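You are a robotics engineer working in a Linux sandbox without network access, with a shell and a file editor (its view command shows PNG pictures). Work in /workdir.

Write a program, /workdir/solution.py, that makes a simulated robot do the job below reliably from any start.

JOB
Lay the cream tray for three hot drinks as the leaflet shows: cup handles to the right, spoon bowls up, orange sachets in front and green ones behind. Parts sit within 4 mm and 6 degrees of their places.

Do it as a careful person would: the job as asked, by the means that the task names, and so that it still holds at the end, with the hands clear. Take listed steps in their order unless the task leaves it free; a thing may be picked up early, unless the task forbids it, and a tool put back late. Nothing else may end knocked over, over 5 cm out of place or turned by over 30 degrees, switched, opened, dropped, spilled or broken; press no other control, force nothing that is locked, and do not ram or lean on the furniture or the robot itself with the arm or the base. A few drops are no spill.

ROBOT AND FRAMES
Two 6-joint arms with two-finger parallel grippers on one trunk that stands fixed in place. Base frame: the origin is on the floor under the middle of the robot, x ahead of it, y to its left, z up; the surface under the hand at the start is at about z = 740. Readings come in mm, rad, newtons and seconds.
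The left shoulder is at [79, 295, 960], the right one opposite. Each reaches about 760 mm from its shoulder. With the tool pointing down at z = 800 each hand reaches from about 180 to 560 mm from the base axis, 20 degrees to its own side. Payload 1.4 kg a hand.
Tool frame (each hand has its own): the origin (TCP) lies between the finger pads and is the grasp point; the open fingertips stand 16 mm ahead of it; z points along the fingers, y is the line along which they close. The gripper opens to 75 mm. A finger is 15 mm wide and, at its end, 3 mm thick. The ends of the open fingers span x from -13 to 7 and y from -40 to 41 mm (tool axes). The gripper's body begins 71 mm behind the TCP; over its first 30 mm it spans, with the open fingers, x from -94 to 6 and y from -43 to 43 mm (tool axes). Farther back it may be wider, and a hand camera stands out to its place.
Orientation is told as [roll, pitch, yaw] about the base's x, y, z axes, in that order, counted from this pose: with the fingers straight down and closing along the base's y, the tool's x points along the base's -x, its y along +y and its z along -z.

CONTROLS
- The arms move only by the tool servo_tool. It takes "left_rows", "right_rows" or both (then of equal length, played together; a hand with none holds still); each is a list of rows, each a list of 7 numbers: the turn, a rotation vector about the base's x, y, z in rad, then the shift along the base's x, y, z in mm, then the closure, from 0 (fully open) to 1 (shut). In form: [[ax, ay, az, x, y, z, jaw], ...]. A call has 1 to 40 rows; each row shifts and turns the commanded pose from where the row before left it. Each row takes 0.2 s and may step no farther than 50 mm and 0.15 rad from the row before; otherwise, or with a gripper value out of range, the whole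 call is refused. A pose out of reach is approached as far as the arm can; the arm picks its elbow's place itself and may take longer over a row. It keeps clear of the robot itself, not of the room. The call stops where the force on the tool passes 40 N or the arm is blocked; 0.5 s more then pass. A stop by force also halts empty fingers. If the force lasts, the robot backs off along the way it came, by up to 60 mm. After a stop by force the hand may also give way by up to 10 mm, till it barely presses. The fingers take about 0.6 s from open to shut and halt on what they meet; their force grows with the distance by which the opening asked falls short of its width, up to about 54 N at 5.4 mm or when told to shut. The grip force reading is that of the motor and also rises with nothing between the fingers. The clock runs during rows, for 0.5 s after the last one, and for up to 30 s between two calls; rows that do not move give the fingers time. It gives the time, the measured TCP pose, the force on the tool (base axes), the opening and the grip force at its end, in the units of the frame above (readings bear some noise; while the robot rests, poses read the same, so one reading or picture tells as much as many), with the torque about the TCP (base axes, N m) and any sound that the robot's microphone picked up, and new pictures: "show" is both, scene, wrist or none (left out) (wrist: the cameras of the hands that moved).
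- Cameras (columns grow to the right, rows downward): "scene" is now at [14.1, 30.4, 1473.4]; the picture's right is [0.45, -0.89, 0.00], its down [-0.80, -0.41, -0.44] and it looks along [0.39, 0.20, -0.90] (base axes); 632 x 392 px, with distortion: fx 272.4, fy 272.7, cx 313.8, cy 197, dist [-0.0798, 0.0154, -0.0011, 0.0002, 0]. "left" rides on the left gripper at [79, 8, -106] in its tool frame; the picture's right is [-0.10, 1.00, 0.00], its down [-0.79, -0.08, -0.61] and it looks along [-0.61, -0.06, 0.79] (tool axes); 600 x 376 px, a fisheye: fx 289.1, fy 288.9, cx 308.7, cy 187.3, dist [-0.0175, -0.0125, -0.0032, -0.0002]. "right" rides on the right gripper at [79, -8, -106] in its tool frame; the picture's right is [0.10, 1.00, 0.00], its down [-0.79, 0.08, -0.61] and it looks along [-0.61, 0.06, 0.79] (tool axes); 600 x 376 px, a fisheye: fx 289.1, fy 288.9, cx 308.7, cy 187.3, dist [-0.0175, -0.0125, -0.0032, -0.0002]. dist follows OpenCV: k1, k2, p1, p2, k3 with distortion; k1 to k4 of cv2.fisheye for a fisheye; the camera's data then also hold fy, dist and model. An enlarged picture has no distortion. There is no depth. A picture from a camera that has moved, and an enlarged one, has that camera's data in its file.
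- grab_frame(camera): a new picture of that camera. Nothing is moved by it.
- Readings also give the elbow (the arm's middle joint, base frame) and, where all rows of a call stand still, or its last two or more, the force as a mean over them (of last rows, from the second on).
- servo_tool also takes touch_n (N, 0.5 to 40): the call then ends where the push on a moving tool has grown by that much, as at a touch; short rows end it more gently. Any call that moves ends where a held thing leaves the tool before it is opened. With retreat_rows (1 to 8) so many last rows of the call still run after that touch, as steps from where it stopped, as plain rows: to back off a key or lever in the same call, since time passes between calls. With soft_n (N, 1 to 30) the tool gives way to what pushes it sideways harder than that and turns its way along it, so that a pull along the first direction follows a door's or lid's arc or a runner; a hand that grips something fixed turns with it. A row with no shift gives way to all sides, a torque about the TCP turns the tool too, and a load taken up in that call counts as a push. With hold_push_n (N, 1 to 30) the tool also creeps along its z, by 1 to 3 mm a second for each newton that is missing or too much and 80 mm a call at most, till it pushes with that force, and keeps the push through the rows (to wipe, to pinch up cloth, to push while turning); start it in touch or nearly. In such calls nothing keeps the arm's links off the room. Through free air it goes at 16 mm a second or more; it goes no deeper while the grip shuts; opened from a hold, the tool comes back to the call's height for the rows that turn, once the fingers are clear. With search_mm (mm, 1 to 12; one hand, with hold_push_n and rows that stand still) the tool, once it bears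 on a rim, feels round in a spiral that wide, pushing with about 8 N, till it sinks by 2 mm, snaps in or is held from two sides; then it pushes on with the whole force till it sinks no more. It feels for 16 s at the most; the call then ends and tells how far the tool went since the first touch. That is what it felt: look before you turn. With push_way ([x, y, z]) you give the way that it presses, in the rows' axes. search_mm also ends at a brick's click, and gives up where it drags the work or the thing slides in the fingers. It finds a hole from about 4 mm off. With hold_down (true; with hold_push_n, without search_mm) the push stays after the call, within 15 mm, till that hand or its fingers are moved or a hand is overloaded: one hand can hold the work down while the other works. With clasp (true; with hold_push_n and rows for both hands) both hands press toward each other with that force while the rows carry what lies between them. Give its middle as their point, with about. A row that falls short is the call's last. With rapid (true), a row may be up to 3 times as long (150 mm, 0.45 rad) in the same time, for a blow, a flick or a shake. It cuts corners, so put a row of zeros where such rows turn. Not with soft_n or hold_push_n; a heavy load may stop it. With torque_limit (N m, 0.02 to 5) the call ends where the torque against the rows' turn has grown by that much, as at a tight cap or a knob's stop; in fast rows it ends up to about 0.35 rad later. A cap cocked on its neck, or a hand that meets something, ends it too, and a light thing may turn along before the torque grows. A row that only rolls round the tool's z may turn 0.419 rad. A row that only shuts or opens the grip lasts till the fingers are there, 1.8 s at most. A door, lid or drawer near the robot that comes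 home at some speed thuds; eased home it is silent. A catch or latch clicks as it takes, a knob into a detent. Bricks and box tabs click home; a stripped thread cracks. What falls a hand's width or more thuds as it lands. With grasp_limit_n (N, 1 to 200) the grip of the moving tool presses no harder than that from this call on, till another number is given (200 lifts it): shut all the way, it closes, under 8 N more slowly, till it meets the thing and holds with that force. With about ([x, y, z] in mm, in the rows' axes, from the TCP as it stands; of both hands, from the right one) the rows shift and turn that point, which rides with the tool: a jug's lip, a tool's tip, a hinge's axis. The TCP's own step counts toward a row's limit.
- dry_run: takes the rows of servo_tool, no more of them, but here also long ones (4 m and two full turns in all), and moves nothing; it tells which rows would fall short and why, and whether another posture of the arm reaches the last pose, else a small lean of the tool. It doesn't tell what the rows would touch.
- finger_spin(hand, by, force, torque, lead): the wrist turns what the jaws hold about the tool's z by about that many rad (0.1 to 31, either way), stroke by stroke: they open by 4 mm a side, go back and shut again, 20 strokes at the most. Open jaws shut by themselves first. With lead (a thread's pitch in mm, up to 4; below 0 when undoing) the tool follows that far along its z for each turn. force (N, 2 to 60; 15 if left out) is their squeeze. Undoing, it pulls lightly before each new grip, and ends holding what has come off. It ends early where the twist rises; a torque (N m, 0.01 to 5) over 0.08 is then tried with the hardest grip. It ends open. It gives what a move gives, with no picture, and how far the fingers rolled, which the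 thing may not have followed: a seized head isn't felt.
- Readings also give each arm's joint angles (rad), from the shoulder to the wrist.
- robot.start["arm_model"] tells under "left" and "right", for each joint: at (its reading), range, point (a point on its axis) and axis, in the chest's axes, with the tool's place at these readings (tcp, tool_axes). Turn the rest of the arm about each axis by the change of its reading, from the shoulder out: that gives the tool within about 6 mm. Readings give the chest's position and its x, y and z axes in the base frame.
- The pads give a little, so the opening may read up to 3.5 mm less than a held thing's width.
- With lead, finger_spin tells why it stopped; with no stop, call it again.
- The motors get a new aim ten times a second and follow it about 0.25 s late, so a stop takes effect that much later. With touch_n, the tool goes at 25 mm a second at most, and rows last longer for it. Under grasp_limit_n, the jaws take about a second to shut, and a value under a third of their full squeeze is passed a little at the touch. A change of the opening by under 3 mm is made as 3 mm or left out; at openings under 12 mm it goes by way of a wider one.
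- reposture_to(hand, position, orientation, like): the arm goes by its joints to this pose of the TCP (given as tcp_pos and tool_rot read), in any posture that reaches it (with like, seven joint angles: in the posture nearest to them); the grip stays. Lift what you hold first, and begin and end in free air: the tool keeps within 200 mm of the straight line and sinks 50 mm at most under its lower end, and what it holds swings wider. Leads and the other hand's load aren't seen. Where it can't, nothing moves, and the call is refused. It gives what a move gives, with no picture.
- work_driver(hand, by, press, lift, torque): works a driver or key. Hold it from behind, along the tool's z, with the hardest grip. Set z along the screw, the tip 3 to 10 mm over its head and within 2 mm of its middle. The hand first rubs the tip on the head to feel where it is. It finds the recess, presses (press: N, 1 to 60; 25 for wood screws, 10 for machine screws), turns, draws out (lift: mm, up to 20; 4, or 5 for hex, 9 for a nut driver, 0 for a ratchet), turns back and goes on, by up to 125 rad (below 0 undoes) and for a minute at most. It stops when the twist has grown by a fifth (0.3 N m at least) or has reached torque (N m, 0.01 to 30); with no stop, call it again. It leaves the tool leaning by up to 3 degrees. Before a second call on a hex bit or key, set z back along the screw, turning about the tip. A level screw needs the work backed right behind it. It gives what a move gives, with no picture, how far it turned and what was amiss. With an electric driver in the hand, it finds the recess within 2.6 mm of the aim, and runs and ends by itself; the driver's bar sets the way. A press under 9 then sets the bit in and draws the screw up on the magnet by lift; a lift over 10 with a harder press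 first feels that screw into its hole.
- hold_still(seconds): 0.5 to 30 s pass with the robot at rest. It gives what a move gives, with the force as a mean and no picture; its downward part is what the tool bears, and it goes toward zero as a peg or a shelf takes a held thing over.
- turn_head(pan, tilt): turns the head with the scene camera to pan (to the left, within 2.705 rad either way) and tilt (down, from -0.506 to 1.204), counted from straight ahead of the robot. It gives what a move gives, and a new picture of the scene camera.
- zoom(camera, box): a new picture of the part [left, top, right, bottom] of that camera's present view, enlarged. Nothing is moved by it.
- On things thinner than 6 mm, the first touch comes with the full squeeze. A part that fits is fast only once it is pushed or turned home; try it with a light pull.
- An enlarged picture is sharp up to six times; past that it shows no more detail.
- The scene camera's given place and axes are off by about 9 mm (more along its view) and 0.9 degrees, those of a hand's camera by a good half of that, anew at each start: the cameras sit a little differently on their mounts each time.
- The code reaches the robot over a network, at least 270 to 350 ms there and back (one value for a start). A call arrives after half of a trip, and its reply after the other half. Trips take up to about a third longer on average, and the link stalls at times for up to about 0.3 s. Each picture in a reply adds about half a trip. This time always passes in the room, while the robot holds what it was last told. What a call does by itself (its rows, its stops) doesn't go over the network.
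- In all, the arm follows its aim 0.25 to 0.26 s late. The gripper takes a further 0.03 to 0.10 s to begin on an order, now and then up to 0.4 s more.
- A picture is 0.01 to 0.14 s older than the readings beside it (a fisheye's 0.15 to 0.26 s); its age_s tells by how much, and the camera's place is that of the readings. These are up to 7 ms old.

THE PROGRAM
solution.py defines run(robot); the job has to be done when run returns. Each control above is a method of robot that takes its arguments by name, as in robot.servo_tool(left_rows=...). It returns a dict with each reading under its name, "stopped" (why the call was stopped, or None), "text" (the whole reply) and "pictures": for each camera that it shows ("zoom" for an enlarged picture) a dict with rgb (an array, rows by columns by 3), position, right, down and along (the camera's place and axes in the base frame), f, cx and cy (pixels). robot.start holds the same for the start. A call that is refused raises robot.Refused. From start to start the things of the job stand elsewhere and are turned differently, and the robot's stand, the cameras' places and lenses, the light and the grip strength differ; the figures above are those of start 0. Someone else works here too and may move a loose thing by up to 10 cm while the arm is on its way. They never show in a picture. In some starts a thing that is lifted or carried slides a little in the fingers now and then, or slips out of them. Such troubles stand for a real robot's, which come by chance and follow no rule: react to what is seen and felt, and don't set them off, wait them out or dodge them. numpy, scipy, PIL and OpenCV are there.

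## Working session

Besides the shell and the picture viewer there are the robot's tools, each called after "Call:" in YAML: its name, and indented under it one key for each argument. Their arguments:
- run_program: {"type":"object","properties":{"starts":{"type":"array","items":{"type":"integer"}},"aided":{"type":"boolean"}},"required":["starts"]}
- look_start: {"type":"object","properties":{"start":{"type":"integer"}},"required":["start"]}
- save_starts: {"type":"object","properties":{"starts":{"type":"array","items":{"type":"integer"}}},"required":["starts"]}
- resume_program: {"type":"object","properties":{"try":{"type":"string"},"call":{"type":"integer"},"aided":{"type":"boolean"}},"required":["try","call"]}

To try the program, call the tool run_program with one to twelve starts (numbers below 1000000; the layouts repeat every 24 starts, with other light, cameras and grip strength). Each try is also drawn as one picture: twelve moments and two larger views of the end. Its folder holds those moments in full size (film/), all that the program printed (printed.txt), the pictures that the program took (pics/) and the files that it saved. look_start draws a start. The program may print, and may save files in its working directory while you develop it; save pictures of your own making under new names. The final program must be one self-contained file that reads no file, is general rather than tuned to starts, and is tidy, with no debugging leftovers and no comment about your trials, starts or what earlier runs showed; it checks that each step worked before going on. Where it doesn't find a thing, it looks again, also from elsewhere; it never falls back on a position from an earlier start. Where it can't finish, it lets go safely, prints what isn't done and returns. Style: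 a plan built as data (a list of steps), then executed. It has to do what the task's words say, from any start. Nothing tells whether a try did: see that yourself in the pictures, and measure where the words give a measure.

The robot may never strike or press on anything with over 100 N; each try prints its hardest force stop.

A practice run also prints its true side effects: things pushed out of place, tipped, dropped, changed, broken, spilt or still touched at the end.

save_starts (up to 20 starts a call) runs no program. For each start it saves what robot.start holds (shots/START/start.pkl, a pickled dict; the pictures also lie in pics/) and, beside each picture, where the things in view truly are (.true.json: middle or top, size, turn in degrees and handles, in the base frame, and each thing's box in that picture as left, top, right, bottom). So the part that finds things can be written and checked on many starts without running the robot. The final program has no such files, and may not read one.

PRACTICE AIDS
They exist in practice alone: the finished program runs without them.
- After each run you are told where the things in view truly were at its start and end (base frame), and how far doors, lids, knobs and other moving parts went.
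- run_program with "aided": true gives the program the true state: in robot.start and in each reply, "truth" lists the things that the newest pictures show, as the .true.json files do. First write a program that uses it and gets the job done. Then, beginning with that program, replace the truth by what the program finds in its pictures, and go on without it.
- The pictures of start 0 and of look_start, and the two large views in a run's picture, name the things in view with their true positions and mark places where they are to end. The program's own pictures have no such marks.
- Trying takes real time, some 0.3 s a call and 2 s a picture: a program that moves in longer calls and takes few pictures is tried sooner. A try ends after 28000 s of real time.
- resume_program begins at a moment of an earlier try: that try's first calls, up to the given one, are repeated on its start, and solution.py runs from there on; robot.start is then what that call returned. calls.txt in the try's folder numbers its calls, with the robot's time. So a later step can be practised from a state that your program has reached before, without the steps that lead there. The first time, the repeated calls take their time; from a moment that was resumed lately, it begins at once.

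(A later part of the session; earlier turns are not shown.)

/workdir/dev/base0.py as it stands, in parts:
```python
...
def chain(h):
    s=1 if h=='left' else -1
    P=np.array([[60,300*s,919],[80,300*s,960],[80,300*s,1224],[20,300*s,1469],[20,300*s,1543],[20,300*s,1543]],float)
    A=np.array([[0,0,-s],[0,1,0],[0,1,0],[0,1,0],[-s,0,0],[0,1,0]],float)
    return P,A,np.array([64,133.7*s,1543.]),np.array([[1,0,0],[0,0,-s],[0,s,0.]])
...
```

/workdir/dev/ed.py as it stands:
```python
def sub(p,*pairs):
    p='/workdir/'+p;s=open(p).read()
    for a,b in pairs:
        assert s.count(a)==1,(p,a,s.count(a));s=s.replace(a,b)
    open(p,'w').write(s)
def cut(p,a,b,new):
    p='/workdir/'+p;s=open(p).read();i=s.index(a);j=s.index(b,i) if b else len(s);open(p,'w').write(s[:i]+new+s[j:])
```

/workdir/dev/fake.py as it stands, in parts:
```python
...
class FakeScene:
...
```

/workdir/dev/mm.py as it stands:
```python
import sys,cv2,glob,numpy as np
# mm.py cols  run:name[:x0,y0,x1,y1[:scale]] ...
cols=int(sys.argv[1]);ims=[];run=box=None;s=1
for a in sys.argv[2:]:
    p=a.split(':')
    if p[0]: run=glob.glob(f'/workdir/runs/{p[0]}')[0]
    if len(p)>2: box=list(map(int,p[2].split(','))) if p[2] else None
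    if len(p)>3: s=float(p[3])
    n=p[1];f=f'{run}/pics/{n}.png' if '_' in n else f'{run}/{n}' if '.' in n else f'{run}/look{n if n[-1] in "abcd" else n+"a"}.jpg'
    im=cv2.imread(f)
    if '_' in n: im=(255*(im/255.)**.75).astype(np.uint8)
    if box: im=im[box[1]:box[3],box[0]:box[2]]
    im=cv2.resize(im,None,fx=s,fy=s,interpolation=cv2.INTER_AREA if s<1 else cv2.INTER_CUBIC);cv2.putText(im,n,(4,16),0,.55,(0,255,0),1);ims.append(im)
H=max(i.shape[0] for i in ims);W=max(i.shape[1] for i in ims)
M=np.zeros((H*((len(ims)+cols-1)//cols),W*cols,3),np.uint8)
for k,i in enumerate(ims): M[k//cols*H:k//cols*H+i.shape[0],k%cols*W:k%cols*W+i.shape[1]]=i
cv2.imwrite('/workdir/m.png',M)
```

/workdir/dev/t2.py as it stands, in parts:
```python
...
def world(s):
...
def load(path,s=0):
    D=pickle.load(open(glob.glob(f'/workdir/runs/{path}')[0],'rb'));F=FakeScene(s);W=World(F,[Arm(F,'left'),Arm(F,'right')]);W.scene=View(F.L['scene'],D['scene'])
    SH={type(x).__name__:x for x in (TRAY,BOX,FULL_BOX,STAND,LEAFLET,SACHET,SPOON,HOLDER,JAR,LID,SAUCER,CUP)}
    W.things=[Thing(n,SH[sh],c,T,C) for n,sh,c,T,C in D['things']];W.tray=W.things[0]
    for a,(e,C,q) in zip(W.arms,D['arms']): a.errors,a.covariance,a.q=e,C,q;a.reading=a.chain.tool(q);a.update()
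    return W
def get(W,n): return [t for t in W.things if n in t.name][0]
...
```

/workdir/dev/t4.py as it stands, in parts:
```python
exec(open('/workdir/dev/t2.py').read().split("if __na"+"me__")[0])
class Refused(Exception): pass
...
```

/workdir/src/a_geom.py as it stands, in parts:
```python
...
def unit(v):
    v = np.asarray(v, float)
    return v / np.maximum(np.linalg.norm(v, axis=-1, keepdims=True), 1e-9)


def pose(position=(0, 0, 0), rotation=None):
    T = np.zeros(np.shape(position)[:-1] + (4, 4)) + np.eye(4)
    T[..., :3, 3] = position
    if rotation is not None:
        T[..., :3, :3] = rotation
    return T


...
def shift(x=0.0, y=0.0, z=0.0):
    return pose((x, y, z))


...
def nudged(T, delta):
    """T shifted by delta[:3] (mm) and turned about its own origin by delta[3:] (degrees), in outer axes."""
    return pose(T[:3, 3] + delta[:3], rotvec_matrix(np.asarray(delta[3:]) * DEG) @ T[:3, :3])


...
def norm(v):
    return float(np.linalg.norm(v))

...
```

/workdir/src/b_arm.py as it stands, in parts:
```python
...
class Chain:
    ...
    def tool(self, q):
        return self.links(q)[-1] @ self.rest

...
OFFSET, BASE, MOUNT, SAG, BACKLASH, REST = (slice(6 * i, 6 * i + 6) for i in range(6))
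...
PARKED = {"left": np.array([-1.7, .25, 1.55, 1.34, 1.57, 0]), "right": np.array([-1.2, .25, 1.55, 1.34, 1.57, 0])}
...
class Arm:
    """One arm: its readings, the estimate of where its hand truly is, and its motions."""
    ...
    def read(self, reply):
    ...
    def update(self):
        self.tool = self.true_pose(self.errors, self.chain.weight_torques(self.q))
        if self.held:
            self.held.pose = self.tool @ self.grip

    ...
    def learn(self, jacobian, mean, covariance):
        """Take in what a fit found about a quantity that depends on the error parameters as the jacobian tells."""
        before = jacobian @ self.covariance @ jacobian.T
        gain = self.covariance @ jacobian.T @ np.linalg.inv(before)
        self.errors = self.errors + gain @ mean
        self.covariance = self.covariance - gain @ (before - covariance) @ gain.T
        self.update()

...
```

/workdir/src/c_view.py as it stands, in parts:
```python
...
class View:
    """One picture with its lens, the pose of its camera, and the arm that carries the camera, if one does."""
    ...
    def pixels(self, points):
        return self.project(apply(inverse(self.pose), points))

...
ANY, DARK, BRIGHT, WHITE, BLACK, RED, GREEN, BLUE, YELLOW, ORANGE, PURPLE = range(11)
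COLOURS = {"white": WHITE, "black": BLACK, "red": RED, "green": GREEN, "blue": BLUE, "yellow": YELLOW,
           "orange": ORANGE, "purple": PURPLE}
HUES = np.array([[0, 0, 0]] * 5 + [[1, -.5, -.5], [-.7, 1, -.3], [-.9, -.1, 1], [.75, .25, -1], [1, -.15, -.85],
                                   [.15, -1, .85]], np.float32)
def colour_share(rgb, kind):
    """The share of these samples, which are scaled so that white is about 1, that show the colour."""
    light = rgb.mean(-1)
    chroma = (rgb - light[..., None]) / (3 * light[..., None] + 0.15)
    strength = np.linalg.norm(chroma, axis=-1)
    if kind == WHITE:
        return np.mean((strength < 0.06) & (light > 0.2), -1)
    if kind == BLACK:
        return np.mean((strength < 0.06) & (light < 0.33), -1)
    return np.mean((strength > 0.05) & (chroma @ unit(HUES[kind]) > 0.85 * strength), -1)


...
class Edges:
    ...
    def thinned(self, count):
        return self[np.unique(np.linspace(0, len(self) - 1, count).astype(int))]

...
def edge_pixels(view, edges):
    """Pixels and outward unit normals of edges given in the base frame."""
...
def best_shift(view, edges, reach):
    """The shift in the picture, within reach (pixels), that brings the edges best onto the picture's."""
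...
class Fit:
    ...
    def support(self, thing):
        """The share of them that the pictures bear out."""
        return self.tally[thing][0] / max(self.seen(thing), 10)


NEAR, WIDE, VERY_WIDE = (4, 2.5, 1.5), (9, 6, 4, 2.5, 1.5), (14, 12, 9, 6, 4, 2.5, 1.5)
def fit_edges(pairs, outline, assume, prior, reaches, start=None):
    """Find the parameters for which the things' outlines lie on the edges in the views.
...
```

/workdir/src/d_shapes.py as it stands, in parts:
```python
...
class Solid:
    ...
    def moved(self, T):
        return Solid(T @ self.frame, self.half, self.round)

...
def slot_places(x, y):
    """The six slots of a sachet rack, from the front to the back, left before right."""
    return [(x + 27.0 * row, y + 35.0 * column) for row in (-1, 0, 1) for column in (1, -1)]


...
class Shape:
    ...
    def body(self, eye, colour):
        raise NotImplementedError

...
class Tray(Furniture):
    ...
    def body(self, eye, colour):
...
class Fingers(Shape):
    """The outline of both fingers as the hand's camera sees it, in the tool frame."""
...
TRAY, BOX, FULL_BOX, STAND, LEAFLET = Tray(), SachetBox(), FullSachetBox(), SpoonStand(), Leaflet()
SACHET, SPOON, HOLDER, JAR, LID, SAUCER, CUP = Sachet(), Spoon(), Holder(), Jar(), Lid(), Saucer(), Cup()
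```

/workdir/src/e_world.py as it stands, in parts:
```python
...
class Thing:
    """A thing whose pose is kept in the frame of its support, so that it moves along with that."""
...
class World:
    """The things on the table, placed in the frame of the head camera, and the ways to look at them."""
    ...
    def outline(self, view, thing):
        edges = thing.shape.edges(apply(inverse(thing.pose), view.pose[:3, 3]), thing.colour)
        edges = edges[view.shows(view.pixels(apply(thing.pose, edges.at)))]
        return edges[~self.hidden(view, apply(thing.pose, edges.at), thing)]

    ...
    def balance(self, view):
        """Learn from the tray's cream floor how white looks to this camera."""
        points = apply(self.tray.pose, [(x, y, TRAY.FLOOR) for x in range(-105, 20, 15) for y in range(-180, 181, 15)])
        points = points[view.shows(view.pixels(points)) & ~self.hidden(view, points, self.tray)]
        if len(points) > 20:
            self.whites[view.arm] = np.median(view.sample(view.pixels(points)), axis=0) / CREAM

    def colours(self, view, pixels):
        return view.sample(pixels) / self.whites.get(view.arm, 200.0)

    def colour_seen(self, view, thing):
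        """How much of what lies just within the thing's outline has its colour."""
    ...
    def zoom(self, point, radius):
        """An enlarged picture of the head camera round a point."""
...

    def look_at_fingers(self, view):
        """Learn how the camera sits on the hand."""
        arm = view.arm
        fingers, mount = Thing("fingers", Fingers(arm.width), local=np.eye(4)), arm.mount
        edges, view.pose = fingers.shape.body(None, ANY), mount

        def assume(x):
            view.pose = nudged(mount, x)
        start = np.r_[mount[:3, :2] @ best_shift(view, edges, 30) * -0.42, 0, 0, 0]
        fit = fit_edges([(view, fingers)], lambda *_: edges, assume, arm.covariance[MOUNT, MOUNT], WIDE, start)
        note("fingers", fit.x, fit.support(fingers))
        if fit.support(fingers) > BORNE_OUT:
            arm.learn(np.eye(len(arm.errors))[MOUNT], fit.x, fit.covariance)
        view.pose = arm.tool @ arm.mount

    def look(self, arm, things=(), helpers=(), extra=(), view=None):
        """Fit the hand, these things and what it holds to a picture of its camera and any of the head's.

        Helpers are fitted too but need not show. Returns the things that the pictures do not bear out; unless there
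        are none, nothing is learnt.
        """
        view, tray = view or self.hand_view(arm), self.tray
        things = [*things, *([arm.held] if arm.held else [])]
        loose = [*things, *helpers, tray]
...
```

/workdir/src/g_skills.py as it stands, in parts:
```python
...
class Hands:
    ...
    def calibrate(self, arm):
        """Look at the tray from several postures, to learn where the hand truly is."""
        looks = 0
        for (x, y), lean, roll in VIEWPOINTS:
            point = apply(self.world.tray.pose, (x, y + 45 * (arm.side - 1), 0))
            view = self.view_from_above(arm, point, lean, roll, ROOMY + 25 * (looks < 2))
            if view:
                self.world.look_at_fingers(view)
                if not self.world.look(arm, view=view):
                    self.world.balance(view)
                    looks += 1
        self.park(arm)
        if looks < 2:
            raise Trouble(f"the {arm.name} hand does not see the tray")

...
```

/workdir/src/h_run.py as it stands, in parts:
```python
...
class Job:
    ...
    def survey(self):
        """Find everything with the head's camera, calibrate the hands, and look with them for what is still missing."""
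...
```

View /workdir/runs/023_start47/film.png

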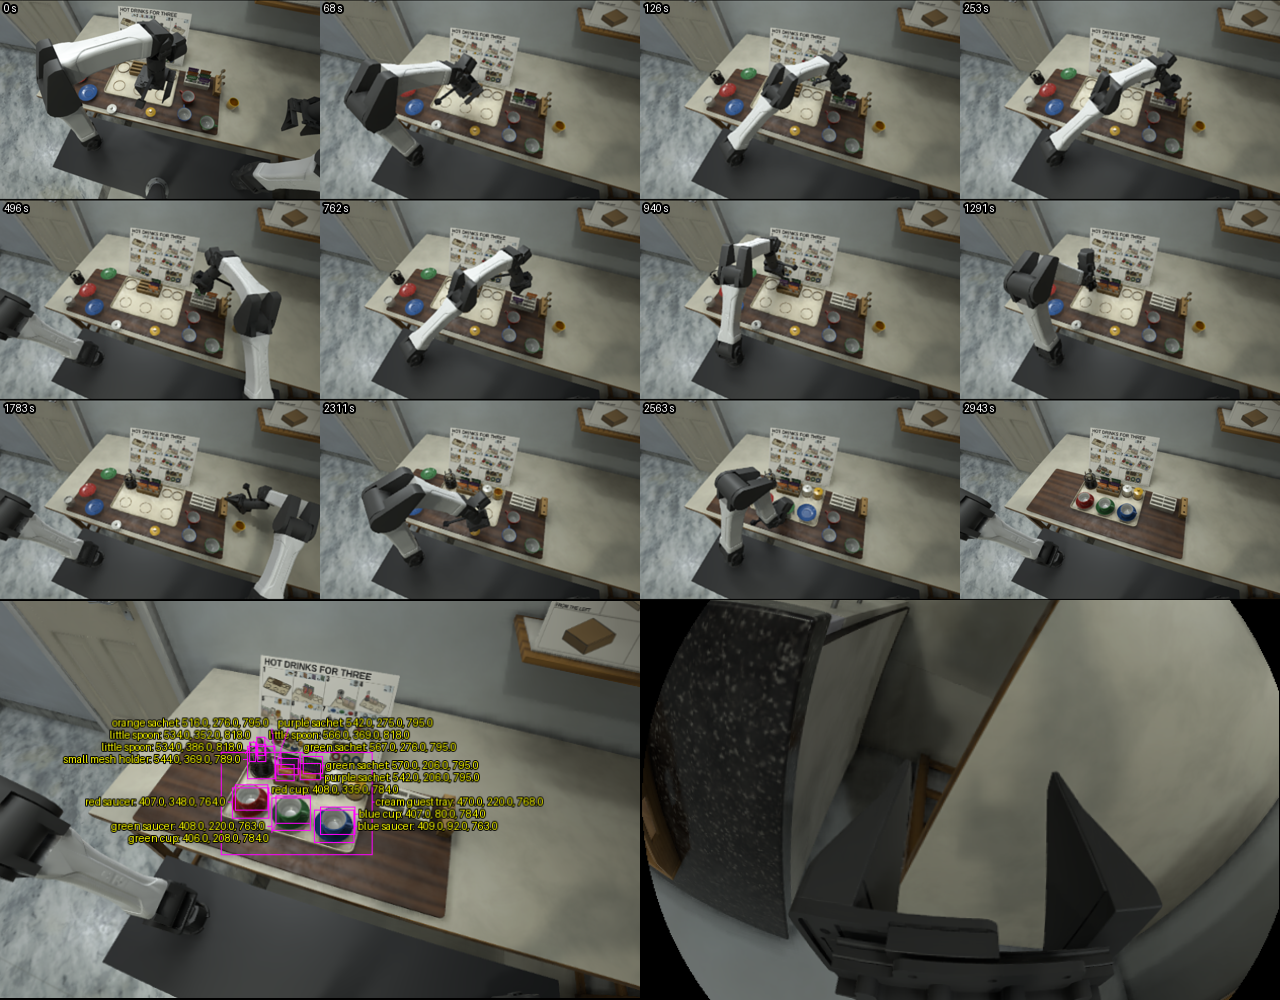

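```bash
cd /workdir; ls runs/023_start42/pics | grep png | tail -22 | tr '\n' ' '; python3 dev/mm.py 3 023_start42:019b::0.6 :019a::0.65 023_start37:017b::0.6 023_start25:011a::0.65 :013a :017a; grep -n "" runs/023_start25/log.txt | head -24 | cut -c1-200
```

```text
073_left.png 075_left.png 086_left.png 097_left.png 099_zoom.png 100_left.png 106_zoom.png 107_left.png 126_left.png 136_zoom.png 137_left.png 139_zoom.png 140_zoom.png 141_zoom.png 143_zoom.png 144_zoom.png 145_zoom.png 146_zoom.png 147_zoom.png 148_zoom.png 149_zoom.png 150_zoom.png 1:fingers [-0.7 -0.1 -1.7 -0.0 -0.0  0.0] 0.54
2:L001! c27 cam[-4.5 -17.3 -13.1 -0.5 -2.2 1.2] tray 0.95/552
3:fingers [-0.0  0.0  0.0 -0.0 -0.0  0.0] 0.53
4:L002 c29 cam[-4.3 -1.6 -0.7 0.3 0.1 -0.1] tray 0.97/458
5:fingers [ 0.0  0.0 -0.0  0.0 -0.0  0.0] 0.54
6:L003 c31 cam[2.5 5.2 -1.6 0.4 -0.2 0.3] tray 0.90/548
7:fingers [-0.0  0.0 -0.0  0.0  0.0  0.0] 0.6
8:L004! c33 cam[12.8 7.7 5.3 -0.9 -0.2 -0.3] tray 0.94/571
9:fingers [-0.0  0.0  0.0  0.0  0.0  0.0] 0.57
10:L005 c35 cam[1.1 -1.9 0.9 0.4 -0.3 -0.1] tray 0.89/489
11:fingers [ 0.0  0.0 -0.0 -0.0 -0.0  0.0] 0.54
12:L006 c37 cam[2.7 1.1 1.3 -0.1 -0.4 0.4] tray 0.82/539
13:fingers [ 0.3 -3.2 -6.8  0.0  0.0 -0.0] 0.87
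14:L007 c40 cam[-10.9 -3.7 2.4 0.7 -0.9 0.8] tray 0.97/587
15:fingers [ 0.0 -0.1 -0.0 -0.0  0.0 -0.0] 0.91
16:L008 c42 cam[1.6 -1.3 -0.5 -0.3 -0.2 0.1] tray 0.95/508
17:fingers [-0.0 -0.1  0.1 -0.0 -0.0 -0.0] 0.92
18:L009 c44 cam[1.1 0.4 1.1 0.1 -0.1 -0.0] tray 0.93/511
19:fingers [-0.0 -0.1 -0.0 -0.0  0.0 -0.0] 0.87
20:L010 c46 cam[-0.2 -0.0 0.7 -0.1 -0.0 -0.0] tray 0.95/528
21:doubts gsac 0.59/51
22:===== green sachet 1 call 49 clock 115.9 cpu 27
23:route green sachet 9.9 left True False
24:L011! c52 cam[0.1 -1.1 2.3 -0.3 -0.3 0.0] gsac 0.00/0 [-0.0 -0.0 -0.0 -0.0 -0.0 -0.0] bbox 0.62/40 [1.6 18.3 -3.7 0.0 -0.0 -0.2] tray 0.00/0
```

View /workdir/m.png

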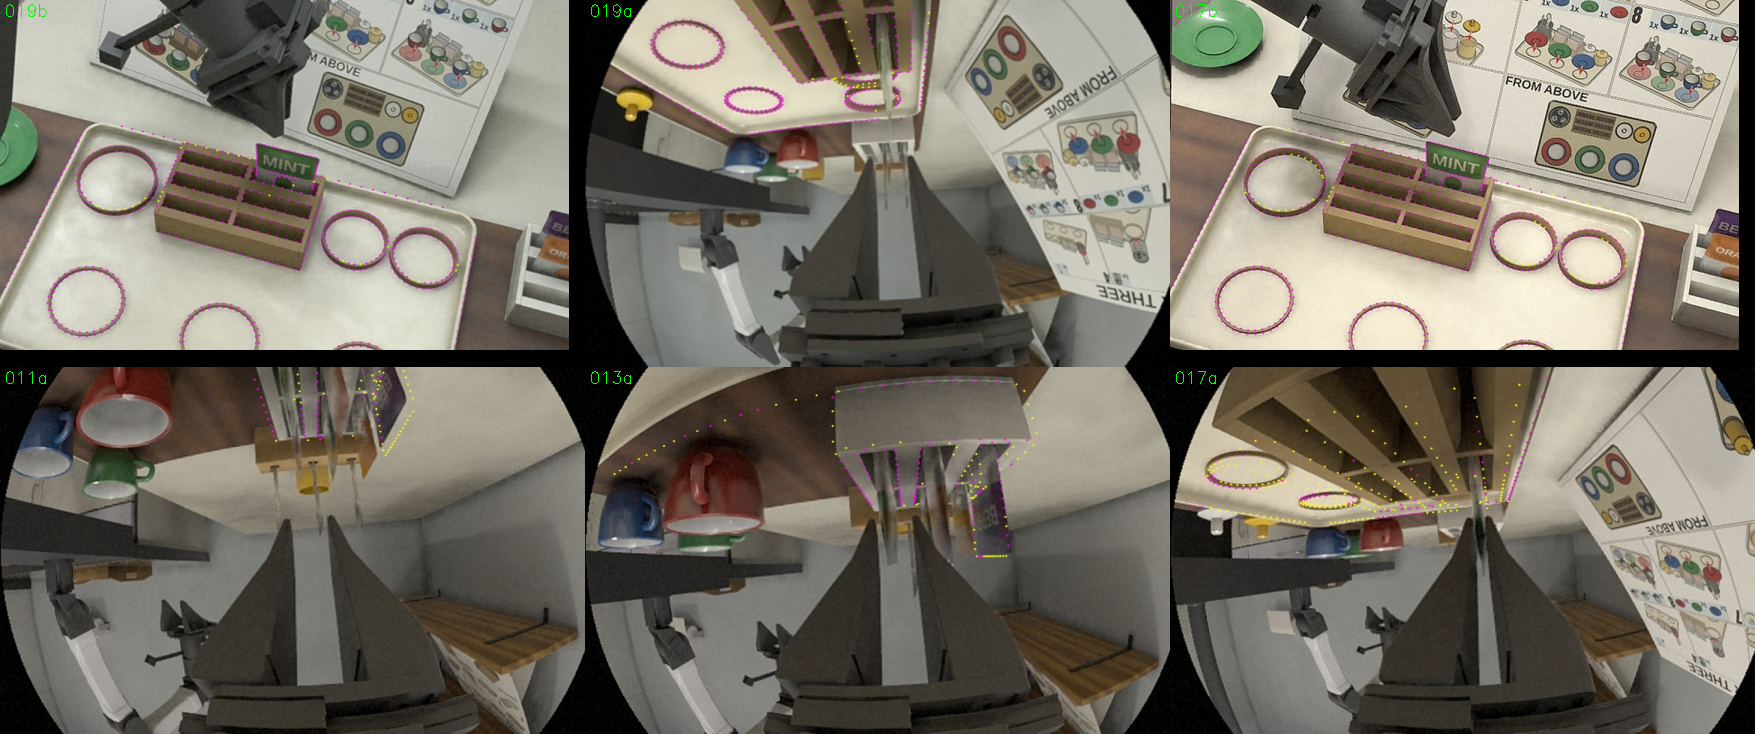

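```bash
cd /workdir; grep -h "^fingers" runs/023_start*/log.txt | awk '{print $NF}' | tr '\n' ' '; echo; ls runs/023_start25/pics | grep png | head -40 | tr '\n' ' '; cat runs/023_start25/pics/$(ls runs/023_start25/pics | grep "left.json" | sed -n 2p); sed -n 1,6p runs/023_start25/calls.txt | cut -c1-300; python3 dev/mm.py 2 023_start25:001a::0.9 :002a
```

```text
0.54 0.53 0.54 0.6 0.57 0.54 0.87 0.91 0.92 0.87 0.94 0.85 0.93 0.95 0.9 0.9 0.91 0.88 0.9 0.94 0.91 0.96 0.93 0.97 0.52 0.55 0.51 0.46 0.9 0.93 0.93 0.88 0.92 0.96 0.86 0.93 0.91 0.92 0.91 0.9 0.9 0.96 0.9 0.89 0.96 0.93 0.91 0.87 0.85 0.92 0.95 0.96 0.94 0.93 0.9 0.96 0.93 
000_left.png 000_right.png 000_scene.png 004_scene.png 005_zoom.png 006_zoom.png 007_zoom.png 009_zoom.png 010_zoom.png 011_zoom.png 013_zoom.png 014_zoom.png 015_zoom.png 016_zoom.png 018_zoom.png 019_zoom.png 020_zoom.png 021_zoom.png 023_zoom.png 024_zoom.png 025_zoom.png 026_zoom.png 028_zoom.png 029_zoom.png 030_zoom.png 031_zoom.png 034_left.png 037_left.png 040_left.png 042_left.png 045_left.png 048_left.png 054_right.png 057_right.png 059_right.png 062_right.png 066_zoom.png 067_zoom.png 071_left.png 073_left.png {"position": [350.4, 222.9, 1029.8], "right": [0.3845, 0.9231, -0.0073], "down": [0.7228, -0.2961, 0.6244], "along": [0.5743, -0.2453, -0.7811], "f": 289.1, "cx": 308.7, "cy": 187.3, "fy": 288.9, "dist": [-0.0175, -0.0125, -0.0032, -0.0002], "model": "fisheye", "age_s": 0.219}1 4.7 s servo_tool
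2 8.6 s servo_tool
3 10.0 s turn_head
4 10.6 s zoom
5 11.1 s zoom
6 15.5 s zoom
```

View /workdir/m.png

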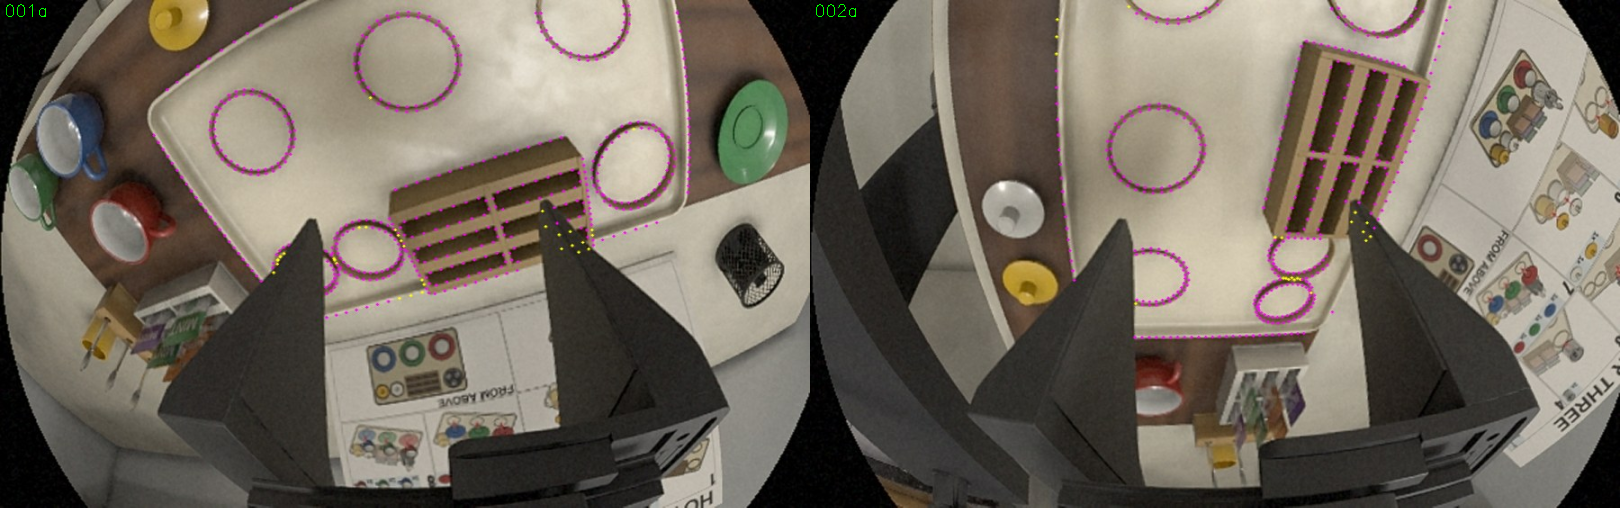

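```bash
cd /workdir/dev; cat > e.py <<'EOF'
from ed import *
cut('src/e_world.py','    def look_at_fingers','    def look(self','''    def look_at_fingers(self, view):
        """Learn how the camera sits on the hand. Returns whether the picture shows that."""
        arm = view.arm
        fingers, mount = Thing("fingers", Fingers(arm.width), local=np.eye(4)), arm.mount
        edges, fits = fingers.shape.body(None, ANY), []

        def assume(x):
            view.pose = nudged(mount, x)
        for depth in (0, 6, -6, 12, -12, 18, -18, 24, -24):
            start = np.r_[depth * mount[:3, 2], 0, 0, 0]
            assume(start)
            start[:3] -= 0.42 * mount[:3, :2] @ best_shift(view, edges, 36)
            fits.append(fit_edges([(view, fingers)], lambda *_: edges, assume, arm.covariance[MOUNT, MOUNT], WIDE, start))
            if fits[-1].support(fingers) > 0.85:
                break
        fit = max(fits, key=lambda fit: fit.support(fingers))
        note("fingers", fit.x, len(fits), fit.support(fingers))
        if fit.support(fingers) > 0.7:
            arm.learn(np.eye(len(arm.errors))[MOUNT], fit.x, fit.covariance)
        view.pose = arm.tool @ arm.mount
        return fit.support(fingers) > 0.7

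''')
sub('src/g_skills.py',('''            if view:
                self.world.look_at_fingers(view)
                if not self.world.look(arm, view=view):
                    self.world.balance(view)
                    looks += 1
''','''            if view and self.world.look_at_fingers(view) and not self.world.look(arm, view=view):
                self.world.balance(view)
                looks += 1
'''))
sub('src/c_view.py',('''        return self[np.unique(np.linspace(0, len(self) - 1, count).astype(int))]''','''        return self[np.linspace(0, len(self) - 1, min(count, len(self))).astype(int)]'''))
EOF
python3 e.py; cat >> lib.py <<'EOF'
import json
def pic(path):
    d=json.load(open(path[:-4]+'.json'));d['rgb']=cv2.imread(path)[...,::-1];return d
EOF
cat > t5.py <<'EOF'
exec(open('/workdir/dev/lib.py').read())
F=FakeScene(0);out=[]
def note(*a): out.append(a)
L=[]
for d in sorted(glob.glob('/workdir/runs/023*'))+sorted(glob.glob('/workdir/runs/02[01]*')):
    for n in ('left','right'): L+=[(p,n) for p in sorted(glob.glob(f'{d}/pics/*_{n}.png'))[1:3]]
L+=[(f'/workdir/shots/{s}/pics/000_{n}.png',n) for s in range(24) for n in ('left','right')]
X_=[]
for p,n in L:
    a=Arm(F,n);a.width=75.;W=World(F,[a,a]);v=View(pic(p),a.tool@a.mount,a);t0=time.time();W.look_at_fingers(v);_,x,k,s=out[-1]
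    X_.append(a.drawn_mount[:3,:3].T@x[:3])
    if k>1 or s<.85: print(p[9:],np.round(X_[-1],1),k,round(s,2),round(time.time()-t0,1))
print(len(L),np.std(X_,0),np.mean(X_,0),np.abs(X_).max(0))
EOF
python3 t5.py
```

```text
runs/023_start25/pics/034_left.png [-4.1  0.1 15. ] 4 0.86 0.1
runs/023_start25/pics/037_left.png [-4.1  0.1 15. ] 2 0.87 0.1
runs/023_start37/pics/052_right.png [-1.7  0.2  8.7] 2 0.9 0.1
runs/020_start2/pics/041_left.png [1.9 2.  9.1] 2 0.9 0.1
84 [3.25 2.82 5.67] [0.05 0.07 0.14] [ 9.75  6.71 15.01]
```

```bash
cd /workdir/dev; cat > t6.py <<'EOF'
exec(open('/workdir/dev/t2.py').read().split("if __na"+"me__")[0])
for run,names in (('023_start42',('141','143')),('023_start37',None),('023_start47',None),('023_start43',None)):
    W=load(run+'/survey.pkl');D=pickle.load(open(f'/workdir/runs/{run}/survey.pkl','rb'));W.whites={None:D['whites'][None]}
    for a in W.arms: a.q=PARKED[a.name];a.reading=a.chain.tool(a.q);a.update()
    P=sorted(glob.glob(f'/workdir/runs/{run}/pics/*zoom.png'))
    v=View(pic(P[2]),W.scene.pose)
    print(run,D['whites'][None])
    for t in W.things:
        if t.colour==ANY: continue
        best=None
        for p in P[2:26]:
            v=View(pic(p),W.scene.pose)
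            if v.focal[0]>700 and len(W.outline(v,t))>10 and (best is None or norm(v.pixels(t.middle)-[300,300])<best[0]): best=norm(v.pixels(t.middle)-[300,300]),v
        if not best: continue
        v=best[1];e=W.outline(v,t);e=e[e.kind==t.colour].moved(t.pose)
        if len(e)<5: continue
        uv,n=edge_pixels(v,e);sc=v.focal[0]/norm(t.middle-v.pose[:3,3]);rgb=W.colours(v,uv-n*1.8*sc);light=rgb.mean(-1);ch=(rgb-light[:,None])/(3*light[:,None]+.15);st=np.linalg.norm(ch,axis=1)
        if 'sachet' in t.name or W.colour_seen(v,t)<.6: print('  ',t.name,len(e),'%.2f'%W.colour_seen(v,t),np.median(rgb,0),'strength',np.percentile(st,[20,50,80]),'cos',np.percentile(ch@unit(HUES[t.colour])/st,[20,50,80]))
EOF
python3 t6.py
```

```text
023_start42 [219.88 225.51 225.64]
   green sachet 45 0.89 [0.16 0.24 0.15] strength [0.07 0.1  0.13] cos [0.86 0.91 0.94]
   purple sachet 45 0.78 [0.2  0.13 0.18] strength [0.06 0.09 0.11] cos [0.95 0.98 1.  ]
   orange sachet 30 1.00 [0.33 0.22 0.13] strength [0.15 0.19 0.22] cos [1. 1. 1.]
   green sachet 30 0.67 [0.11 0.17 0.1 ] strength [0.09 0.1  0.12] cos [0.71 0.95 1.  ]
   purple sachet 29 0.69 [0.22 0.19 0.24] strength [0.05 0.06 0.08] cos [0.97 0.99 1.  ]
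   orange sachet 29 1.00 [0.29 0.17 0.07] strength [0.19 0.21 0.27] cos [0.99 1.   1.  ]
023_start37 [246.53 242.13 235.65]
   green sachet 45 0.89 [0.17 0.26 0.15] strength [0.09 0.11 0.13] cos [0.86 0.9  0.93]
   purple sachet 45 0.89 [0.2  0.12 0.21] strength [0.07 0.1  0.12] cos [0.97 0.98 0.99]
   orange sachet 29 1.00 [0.37 0.21 0.11] strength [0.19 0.23 0.26] cos [1. 1. 1.]
   green sachet 29 0.79 [0.13 0.2  0.11] strength [0.09 0.11 0.13] cos [0.82 0.93 0.99]
   purple sachet 29 0.83 [0.24 0.17 0.26] strength [0.06 0.08 0.1 ] cos [0.98 0.99 1.  ]
   orange sachet 29 1.00 [0.35 0.19 0.07] strength [0.21 0.25 0.29] cos [1. 1. 1.]
023_start47 [222.93 232.77 236.91]
   green sachet 45 1.00 [0.17 0.27 0.16] strength [0.09 0.11 0.14] cos [0.94 0.95 0.97]
   purple sachet 45 1.00 [0.18 0.11 0.21] strength [0.07 0.1  0.12] cos [0.99 1.   1.  ]
   orange sachet 28 1.00 [0.37 0.21 0.09] strength [0.2  0.24 0.25] cos [1. 1. 1.]
   green sachet 29 0.83 [0.12 0.19 0.12] strength [0.1  0.11 0.13] cos [0.93 0.98 1.  ]
   purple sachet 28 0.93 [0.2  0.15 0.23] strength [0.06 0.08 0.1 ] cos [0.99 1.   1.  ]
   orange sachet 29 1.00 [0.32 0.18 0.07] strength [0.21 0.23 0.26] cos [1. 1. 1.]
   white jar 62 0.60 [0.59 0.58 0.54] strength [0.01 0.02 0.06] cos [0. 0. 0.]
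023_start43 [254.57 259.87 283.96]
   green sachet 45 1.00 [0.18 0.29 0.16] strength [0.1  0.12 0.14] cos [0.9  0.91 0.93]
   purple sachet 45 0.82 [0.2  0.14 0.22] strength [0.05 0.09 0.11] cos [0.98 0.98 0.99]
   orange sachet 28 1.00 [0.4  0.24 0.1 ] strength [0.19 0.24 0.25] cos [1. 1. 1.]
   green sachet 29 0.83 [0.13 0.2  0.12] strength [0.1  0.12 0.12] cos [0.87 0.94 0.99]
   purple sachet 28 0.71 [0.23 0.18 0.24] strength [0.04 0.07 0.08] cos [0.97 0.98 0.99]
   orange sachet 29 1.00 [0.34 0.2  0.08] strength [0.21 0.23 0.25] cos [1. 1. 1.]
```

```bash
cd /workdir/dev; cat > t6.py <<'EOF'
exec(open('/workdir/dev/t2.py').read().split("if __na"+"me__")[0])
ang=lambda ch:np.degrees(np.arctan2(ch@unit([0,1,-1]),ch@unit([2,-1,-1])))
print({k:round(float(ang(HUES[v]))) for k,v in COLOURS.items() if v>4})
for run in ('023_start42','023_start37','023_start47','023_start43','023_start28'):
    W=load(run+'/survey.pkl');D=pickle.load(open(f'/workdir/runs/{run}/survey.pkl','rb'));W.whites={None:D['whites'][None]}
    for a in W.arms: a.q=PARKED[a.name];a.reading=a.chain.tool(a.q);a.update()
    P=sorted(glob.glob(f'/workdir/runs/{run}/pics/*zoom.png'),key=lambda p:int(os.path.basename(p).split('_')[0]))
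    print(run)
    def show(t,PP):
        best=None
        for p in PP:
            v=View(pic(p),W.scene.pose)
            if v.focal[0]>700 and len(W.outline(v,t))>10 and (best is None or norm(v.pixels(t.middle)-[300,300])<best[0]): best=norm(v.pixels(t.middle)-[300,300]),v
        if not best: return
        v=best[1];W.fit([v],[t],WIDE);e=W.outline(v,t);e=e[e.kind==t.colour].moved(t.pose)
        if len(e)<5: return
        uv,n=edge_pixels(v,e);sc=v.focal[0]/norm(t.middle-v.pose[:3,3]);rgb=W.colours(v,uv-n*1.8*sc);light=rgb.mean(-1);ch=(rgb-light[:,None])/(3*light[:,None]+.15);st=np.linalg.norm(ch,axis=1)
        print('  ',t.name,'%.2f'%W.colour_seen(v,t),np.median(rgb,0),'st',np.percentile(st,[20,50]),'hue',np.round(np.percentile(ang(ch),[20,50,80])))
    for t in W.things:
        if t.colour==GREEN: show(t,P[2:26])
    t=get(W,'green sachet');t.pose=W.tray.pose@shift(99.3,-14,4.6)
    if run!='023_start47': show(t,P[-12:])
    else:
        for t,xy in zip([x for c in ('orange','purple','green') for x in W.things if x.name==c+' sachet'],slot_places(*TRAY.RACK)): t.pose=W.tray.pose@shift(*xy,4.6)
        for t in W.things:
            if t.shape is SACHET: show(t,P[-20:])
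EOF
python3 t6.py
```

```text
{'red': 0, 'green': 133, 'blue': -145, 'yellow': 44, 'orange': 22, 'purple': -82}
023_start42
   green sachet 0.89 [0.16 0.24 0.15] st [0.07 0.1 ] hue [102. 109. 113.]
   green sachet 0.67 [0.11 0.17 0.1 ] st [0.09 0.1 ] hue [ 88. 114. 128.]
   green cup 0.81 [0.26 0.43 0.27] st [0.1  0.11] hue [109. 123. 125.]
   green saucer 1.00 [0.3  0.52 0.32] st [0.12 0.14] hue [121. 125. 127.]
   green sachet 0.07 [0.18 0.27 0.12] st [0.13 0.14] hue [82. 94. 97.]
023_start37
   green sachet 0.89 [0.17 0.26 0.15] st [0.09 0.11] hue [103. 107. 111.]
   green sachet 0.79 [0.13 0.2  0.11] st [0.09 0.11] hue [ 98. 111. 124.]
   green cup 0.79 [0.29 0.47 0.3 ] st [0.11 0.12] hue [ 99. 122. 124.]
   green saucer 1.00 [0.33 0.55 0.35] st [0.1  0.12] hue [123. 124. 126.]
   green sachet 0.09 [0.22 0.31 0.14] st [0.13 0.14] hue [85. 95. 97.]
023_start47
   green sachet 1.00 [0.17 0.27 0.16] st [0.09 0.11] hue [114. 115. 118.]
   green sachet 0.83 [0.12 0.19 0.12] st [0.1  0.11] hue [111. 121. 127.]
   green cup 0.84 [0.24 0.41 0.26] st [0.1  0.11] hue [114. 126. 128.]
   green saucer 0.99 [0.3  0.54 0.34] st [0.12 0.13] hue [127. 128. 129.]
   green sachet 0.71 [0.12 0.19 0.13] st [0.09 0.1 ] hue [ 98. 104. 133.]
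   purple sachet 0.62 [0.2  0.13 0.23] st [0.05 0.08] hue [-77. -71. -58.]
   orange sachet 1.00 [0.63 0.38 0.2 ] st [0.23 0.24] hue [24. 24. 25.]
   green sachet 0.76 [0.13 0.21 0.13] st [0.11 0.12] hue [ 99. 116. 130.]
   purple sachet 0.86 [0.2  0.13 0.23] st [0.07 0.08] hue [-77. -71. -55.]
   orange sachet 1.00 [0.63 0.37 0.19] st [0.23 0.24] hue [24. 24. 26.]
023_start43
   green sachet 1.00 [0.19 0.29 0.16] st [0.1  0.12] hue [107. 108. 112.]
   green sachet 0.83 [0.13 0.2  0.12] st [0.1  0.11] hue [104. 114. 124.]
   green cup 0.83 [0.27 0.44 0.27] st [0.11 0.12] hue [115. 121. 123.]
   green saucer 0.99 [0.31 0.55 0.32] st [0.13 0.15] hue [121. 122. 123.]
   green sachet 0.00 [0.25 0.24 0.16] st [0.06 0.07] hue [44. 46. 69.]
023_start28
   green sachet 1.00 [0.17 0.25 0.16] st [0.09 0.12] hue [109. 112. 115.]
   green sachet 0.76 [0.11 0.18 0.1 ] st [0.1  0.12] hue [100. 114. 122.]
   green cup 0.80 [0.26 0.43 0.28] st [0.11 0.11] hue [104. 124. 126.]
   green saucer 1.00 [0.29 0.51 0.32] st [0.11 0.12] hue [125. 127. 127.]
   green sachet 0.00 [0.37 0.34 0.29] st [0.04 0.05] hue [37. 40. 46.]
```

```bash
cd /workdir; sed -i 's/\[-.7, 1, -.3\]/[-.35, 1, -.65]/' src/c_view.py; grep -E "^(=====|route|placed|doubts|TROUBLE|measure|MOVED|FOUND|  SOUND|  put cost)" runs/023_start47/log.txt | cut -c1-170 | sed 's/call [0-9]* clock//' 
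```

```text
doubts
===== green sachet 1  106.0 cpu 25
route green sachet 7.4 left True False
  put cost 2.58 [2.6 inf]
placed green sachet 0.6/0.3 mine 99.9 -14.0 45.6 -0.1 0.3 TRUE 99.0 -14.0 46.0 0.0 0.0
doubts
===== purple sachet 1  239.2 cpu 29
route purple sachet 10.4 left True False
  put cost 3.38 [3.4 inf]
placed purple sachet 0.3/1.2 mine 72.0 -14.1 45.6 -0.3 1.1 TRUE 71.0 -14.0 46.0 0.0 0.0
doubts
===== orange sachet 1  341.8 cpu 34
route orange sachet 10.3 left True False
  put cost 3.87 [3.9 inf]
placed orange sachet 0.8/1.1 mine 46.1 -13.7 45.6 0.4 1.0 TRUE 107.0 -348.0 45.0 -1.0 0.0
doubts
===== green sachet 1  442.6 cpu 39
route green sachet 16.9 right False False
  put cost 4.58 [4.6 4.7]
placed green sachet 1.2/0.6 mine 52.2 -277.5 44.7 -1.4 0.6 TRUE 52.0 -278.0 45.0 -1.0 0.0
doubts
===== green sachet 2  542.8 cpu 45
route green sachet 7.5 left True False
  put cost 5.15 [inf 5.2]
placed green sachet 3.0/4.2 mine 96.5 57.0 45.5 -0.4 4.2 TRUE 96.0 57.0 46.0 0.0 5.0
doubts gsac 0.50/51
===== purple sachet 1  650.6 cpu 49
route purple sachet 26.1 left False False
  put cost 3.36 [3.4 inf]
placed purple sachet 1.1/0.3 mine 45.4 -277.7 44.9 -1.5 0.2 TRUE 45.0 -278.0 45.0 -2.0 1.0
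doubts gsac 0.56/52
===== purple sachet 2  751.4 cpu 55
route purple sachet 11.2 left True False
  put cost 6.57 [6.6 7.9]
placed purple sachet 1.0/0.6 mine 72.1 55.0 45.6 0.3 0.6 TRUE 71.0 55.0 46.0 0.0 0.0
doubts
===== green sachet 3  857.7 cpu 60
route green sachet 9.4 left True False
  put cost 3.39 [4.2 3.4]
placed green sachet 2.5/4.6 mine 96.9 56.9 45.5 0.3 4.6 TRUE 96.0 56.0 46.0 0.0 5.0
doubts
===== orange sachet 1  952.8 cpu 64
route orange sachet 19.1 right False False
  put cost 2.29 [2.3 inf]
placed orange sachet 1.2/1.3 mine 40.0 -347.1 44.5 -1.9 1.2 TRUE 39.0 -347.0 45.0 -2.0 0.0
doubts
===== orange sachet 2  1055.1 cpu 69
route orange sachet 10.3 left True False
  put cost 4.23 [4.2 inf]
placed orange sachet 0.9/1.0 mine 46.1 55.8 45.6 0.4 0.9 TRUE 46.0 56.0 46.0 0.0 0.0
doubts
===== holder 1  1154.0 cpu 73
route holder 1.8 left True False
  put cost 0.68 [0.7 inf]
placed holder 0.6/0.2 mine 71.7 148.8 40.6 0.2 0.0 TRUE 72.0 149.0 40.0 1.0 0.0
doubts
===== spoon 1  1225.6 cpu 78
route spoon 19.6 left False False
  put cost 4.52 [4.5 inf]
placed spoon 0.6/1.1 mine 91.2 148.2 68.2 120.3 1.0 TRUE 88.0 147.0 69.0 120.0 3.0
doubts
===== spoon 2  1332.9 cpu 87
route spoon 6.9 left True False
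  put cost 4.32 [inf 4.3]
placed spoon 3.1/3.9 mine 89.3 147.7 68.7 -0.5 3.7 TRUE 90.0 148.0 69.0 1.0 5.0
doubts
===== spoon 3  1438.0 cpu 92
route spoon 2.9 left True False
  put cost 2.64 [inf 2.6]
placed spoon 2.4/1.6 mine 94.5 149.6 69.0 -0.4 0.5 TRUE 94.0 149.0 69.0 1.0 0.0
doubts
===== spoon 1  1591.8 cpu 100
route spoon 17.4 right True True
  put cost 4.35 [4.3 inf]
placed spoon 1.3/2.0 mine 62.7 133.2 68.5 -120.1 2.0 TRUE 61.0 133.0 69.0 241.0 2.0
doubts
===== spoon 1  1755.4 cpu 110
route spoon 16.8 right False True
  put cost 3.07 [3.1 inf]
placed spoon 0.7/1.6 mine 65.1 166.9 68.5 90.9 1.0 TRUE 64.0 167.0 69.0 90.0 0.0
doubts
===== spoon 2  1906.6 cpu 120
route spoon 0.7 left True False
  put cost 0.48 [0.5 inf]
placed spoon 0.9/1.2 mine 65.3 166.8 69.0 118.1 1.2 TRUE 66.0 167.0 69.0 119.0 2.0
doubts
===== white jar 1  2010.1 cpu 126
route white jar 0.4 left True False
  put cost 0.35 [0.4 inf]
placed white jar 1.2/0.0 mine 75.3 -91.0 29.9 -120.0 0.0 
doubts
===== yellow jar 1  2099.8 cpu 131
route yellow jar 2.7 right True False
  put cost 1.37 [1.4 inf]
placed yellow jar 0.7/0.0 mine 75.2 -158.8 29.9 60.0 0.0 
doubts
===== white lid 1  2180.3 cpu 135
route white lid 0.5 left True False
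  put cost 0.4 [0.4 inf]
placed white lid 0.2/0.0 mine 75.1 -91.1 63.4 90.2 0.0 
doubts wjar 0.14/6
===== yellow lid 1  2262.8 cpu 138
route yellow lid 0.9 left True False
TROUBLE Trouble('the tray is not where it should be') call 1252 carry_out:2238 pick:1954 approach:1929 watch:1916
doubts wjar 0.14/6
===== yellow lid 2  2296.8 cpu 140
route yellow lid 1.0 left True False
  put cost 0.51 [0.5 inf]
placed yellow lid 0.5/0.0 mine 75.1 -158.8 63.8 30.2 0.0 
doubts yjar 0.14/7 wjar 0.17/7
===== blue saucer 1  2372.5 cpu 145
route blue saucer 7.7 left True False
  put cost 2.81 [2.8 inf]
placed blue saucer 0.9/0.0 mine -60.9 -128.1 14.8 -14.8 0.0 TRUE -61.0 -128.0 15.0 -15.0 1.0
doubts wjar 0.20/7
===== green saucer 1  2448.8 cpu 151
route green saucer 7.7 left True False
  put cost 3.0 [3.0 inf]
placed green saucer 0.7/0.0 mine -61.1 -0.5 14.8 -59.9 0.0 TRUE -62.0 -1.0 14.0 86.0 0.0
doubts wjar 0.20/7
===== red saucer 1  2521.9 cpu 156
route red saucer 8.9 left True False
  put cost 3.78 [3.8 inf]
placed red saucer 0.6/0.0 mine -61.2 128.3 14.8 -29.7 0.0 TRUE -63.0 128.0 15.0 -29.0 1.0
doubts wjar 0.20/7
===== spoon 2  2595.5 cpu 161
route spoon 1.0 left True False
  put cost 0.67 [0.7 inf]
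placed spoon 0.6/1.3 mine 64.6 132.9 68.9 -119.3 0.2 TRUE 64.0 132.0 69.0 240.0 0.0
doubts wjar 0.20/7
===== red cup 1  2694.6 cpu 169
route red cup 0.1 left True False
  put cost 0.03 [0.0 inf]
placed red cup 1.6/0.5 mine -61.6 126.7 35.5 -88.9 0.0 TRUE -62.0 115.0 35.0 -2.0 1.0
doubts wjar 0.20/7
===== green cup 1  2779.3 cpu 177
route green cup 0.0 left True False
  put cost 0.04 [0.0 inf]
placed green cup 1.2/0.2 mine -62.6 -0.2 34.8 -90.1 0.0 TRUE -64.0 -12.0 35.0 -1.0 0.0
doubts wjar 0.20/7 gcup 0.55/127
===== blue cup 1  2853.3 cpu 182
route blue cup 0.0 left True False
  put cost 0.03 [0.0 inf]
placed blue cup 1.2/0.6 mine -62.4 -127.8 34.0 -90.4 0.0 TRUE -63.0 -140.0 35.0 -2.0 1.0
doubts wjar 0.20/7 gcup 0.55/127 bcup 0.60/126
measure green sachet 1.00/33 [0.0 0.2 0.0 0.0 0.0 0.1] mine 99.8 -13.7 45.9 0.1 0.1 TRUE 100.0 -14.0 46.0 0.0 0.0
measure purple sachet 1.00/33 [-0.3 0.3 -0.0 0.0 -0.0 -0.0] mine 71.8 -13.6 46.1 0.4 0.3 TRUE 72.0 -14.0 46.0 0.0 0.0
measure orange sachet 0.96/53 [-0.3 0.1 -0.0 0.0 -0.0 0.0] mine 45.4 -13.6 46.2 0.3 1.1 TRUE 46.0 56.0 46.0 0.0 0.0
measure green sachet 1.00/29 [0.2 0.4 0.0 -0.1 0.0 -0.1] mine 97.0 57.0 45.5 0.4 4.2 TRUE 97.0 56.0 46.0 0.0 4.0
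measure purple sachet 1.00/28 [-0.2 0.2 0.0 0.1 -0.0 0.1] mine 71.7 55.3 46.1 0.1 0.2 TRUE 72.0 55.0 46.0 0.0 0.0
measure orange sachet 0.98/53 [-0.2 0.3 0.0 -0.0 -0.1 0.3] mine 45.6 55.9 45.9 0.4 1.2 TRUE 46.0 56.0 46.0 0.0 0.0
measure holder 0.75/142 [-0.5 0.2 0.0 -0.0 0.0 -0.8] mine 73.7 149.8 40.9 -1.0 0.1 TRUE 74.0 149.0 40.0 -2.0 0.0
measure spoon 1.00/21 [0.5 0.8 0.0 -0.2 0.2 0.8] mine 95.6 149.4 69.0 -3.4 0.6 TRUE 96.0 149.0 69.0 1.0 0.0
measure spoon 0.94/31 [-0.2 0.1 -0.0 0.1 0.0 0.4] mine 64.3 133.2 69.0 -119.0 0.3 TRUE 64.0 132.0 69.0 240.0 0.0
measure spoon 1.00/27 [-0.5 -0.1 -0.0 -0.0 -0.2 0.1] mine 64.1 165.8 69.0 120.0 0.9 TRUE 64.0 166.0 69.0 120.0 0.0
measure white jar 0.60/7 [-0.1 0.1 -0.0 -0.0 -0.0 -0.0] mine 75.2 -91.0 29.2 -120.0 0.0 
measure yellow jar 0.82/22 [2.4 1.0 0.0 -0.1 0.3 0.0] mine 77.4 -158.2 29.8 60.0 0.4 
measure white lid 0.98/64 [-0.2 0.1 -0.0 -0.1 0.4 0.0] mine 75.3 -90.7 63.0 90.2 0.4 
measure yellow lid 0.95/64 [-0.5 0.4 -0.0 -0.1 0.4 0.0] mine 76.0 -158.3 63.1 30.1 0.4 
measure blue saucer 1.00/56 [0.1 0.2 0.0 -0.1 0.0 -0.0] mine -61.1 -127.7 13.2 -14.6 0.1 TRUE -61.0 -128.0 14.0 -15.0 1.0
measure green saucer 1.00/54 [-0.0 -0.0 0.0 -0.2 0.3 -0.0] mine -61.8 0.1 13.7 -59.7 0.3 TRUE -62.0 0.0 14.0 86.0 0.0
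measure red saucer 0.93/54 [-0.5 -0.0 -0.0 -0.2 0.3 -0.0] mine -62.8 128.1 14.6 -29.1 0.3 TRUE -63.0 128.0 15.0 -29.0 1.0
measure red cup 0.75/126 [0.2 0.2 -0.0 -0.0 0.3 0.1] mine -61.9 126.9 35.4 -89.9 0.3 TRUE -62.0 115.0 35.0 -2.0 1.0
measure green cup 0.67/127 [-0.2 0.1 -0.0 -0.1 0.2 0.2] mine -63.3 0.1 34.5 -89.6 0.2 TRUE -64.0 -12.0 35.0 -1.0 0.0
measure blue cup 0.67/126 [0.6 -0.0 0.0 -0.0 -0.2 0.3] mine -61.7 -127.6 34.1 -90.1 0.2 TRUE -63.0 -140.0 35.0 -2.0 1.0
doubts wjar 0.20/7 gcup 0.55/127 bcup 0.57/126
```

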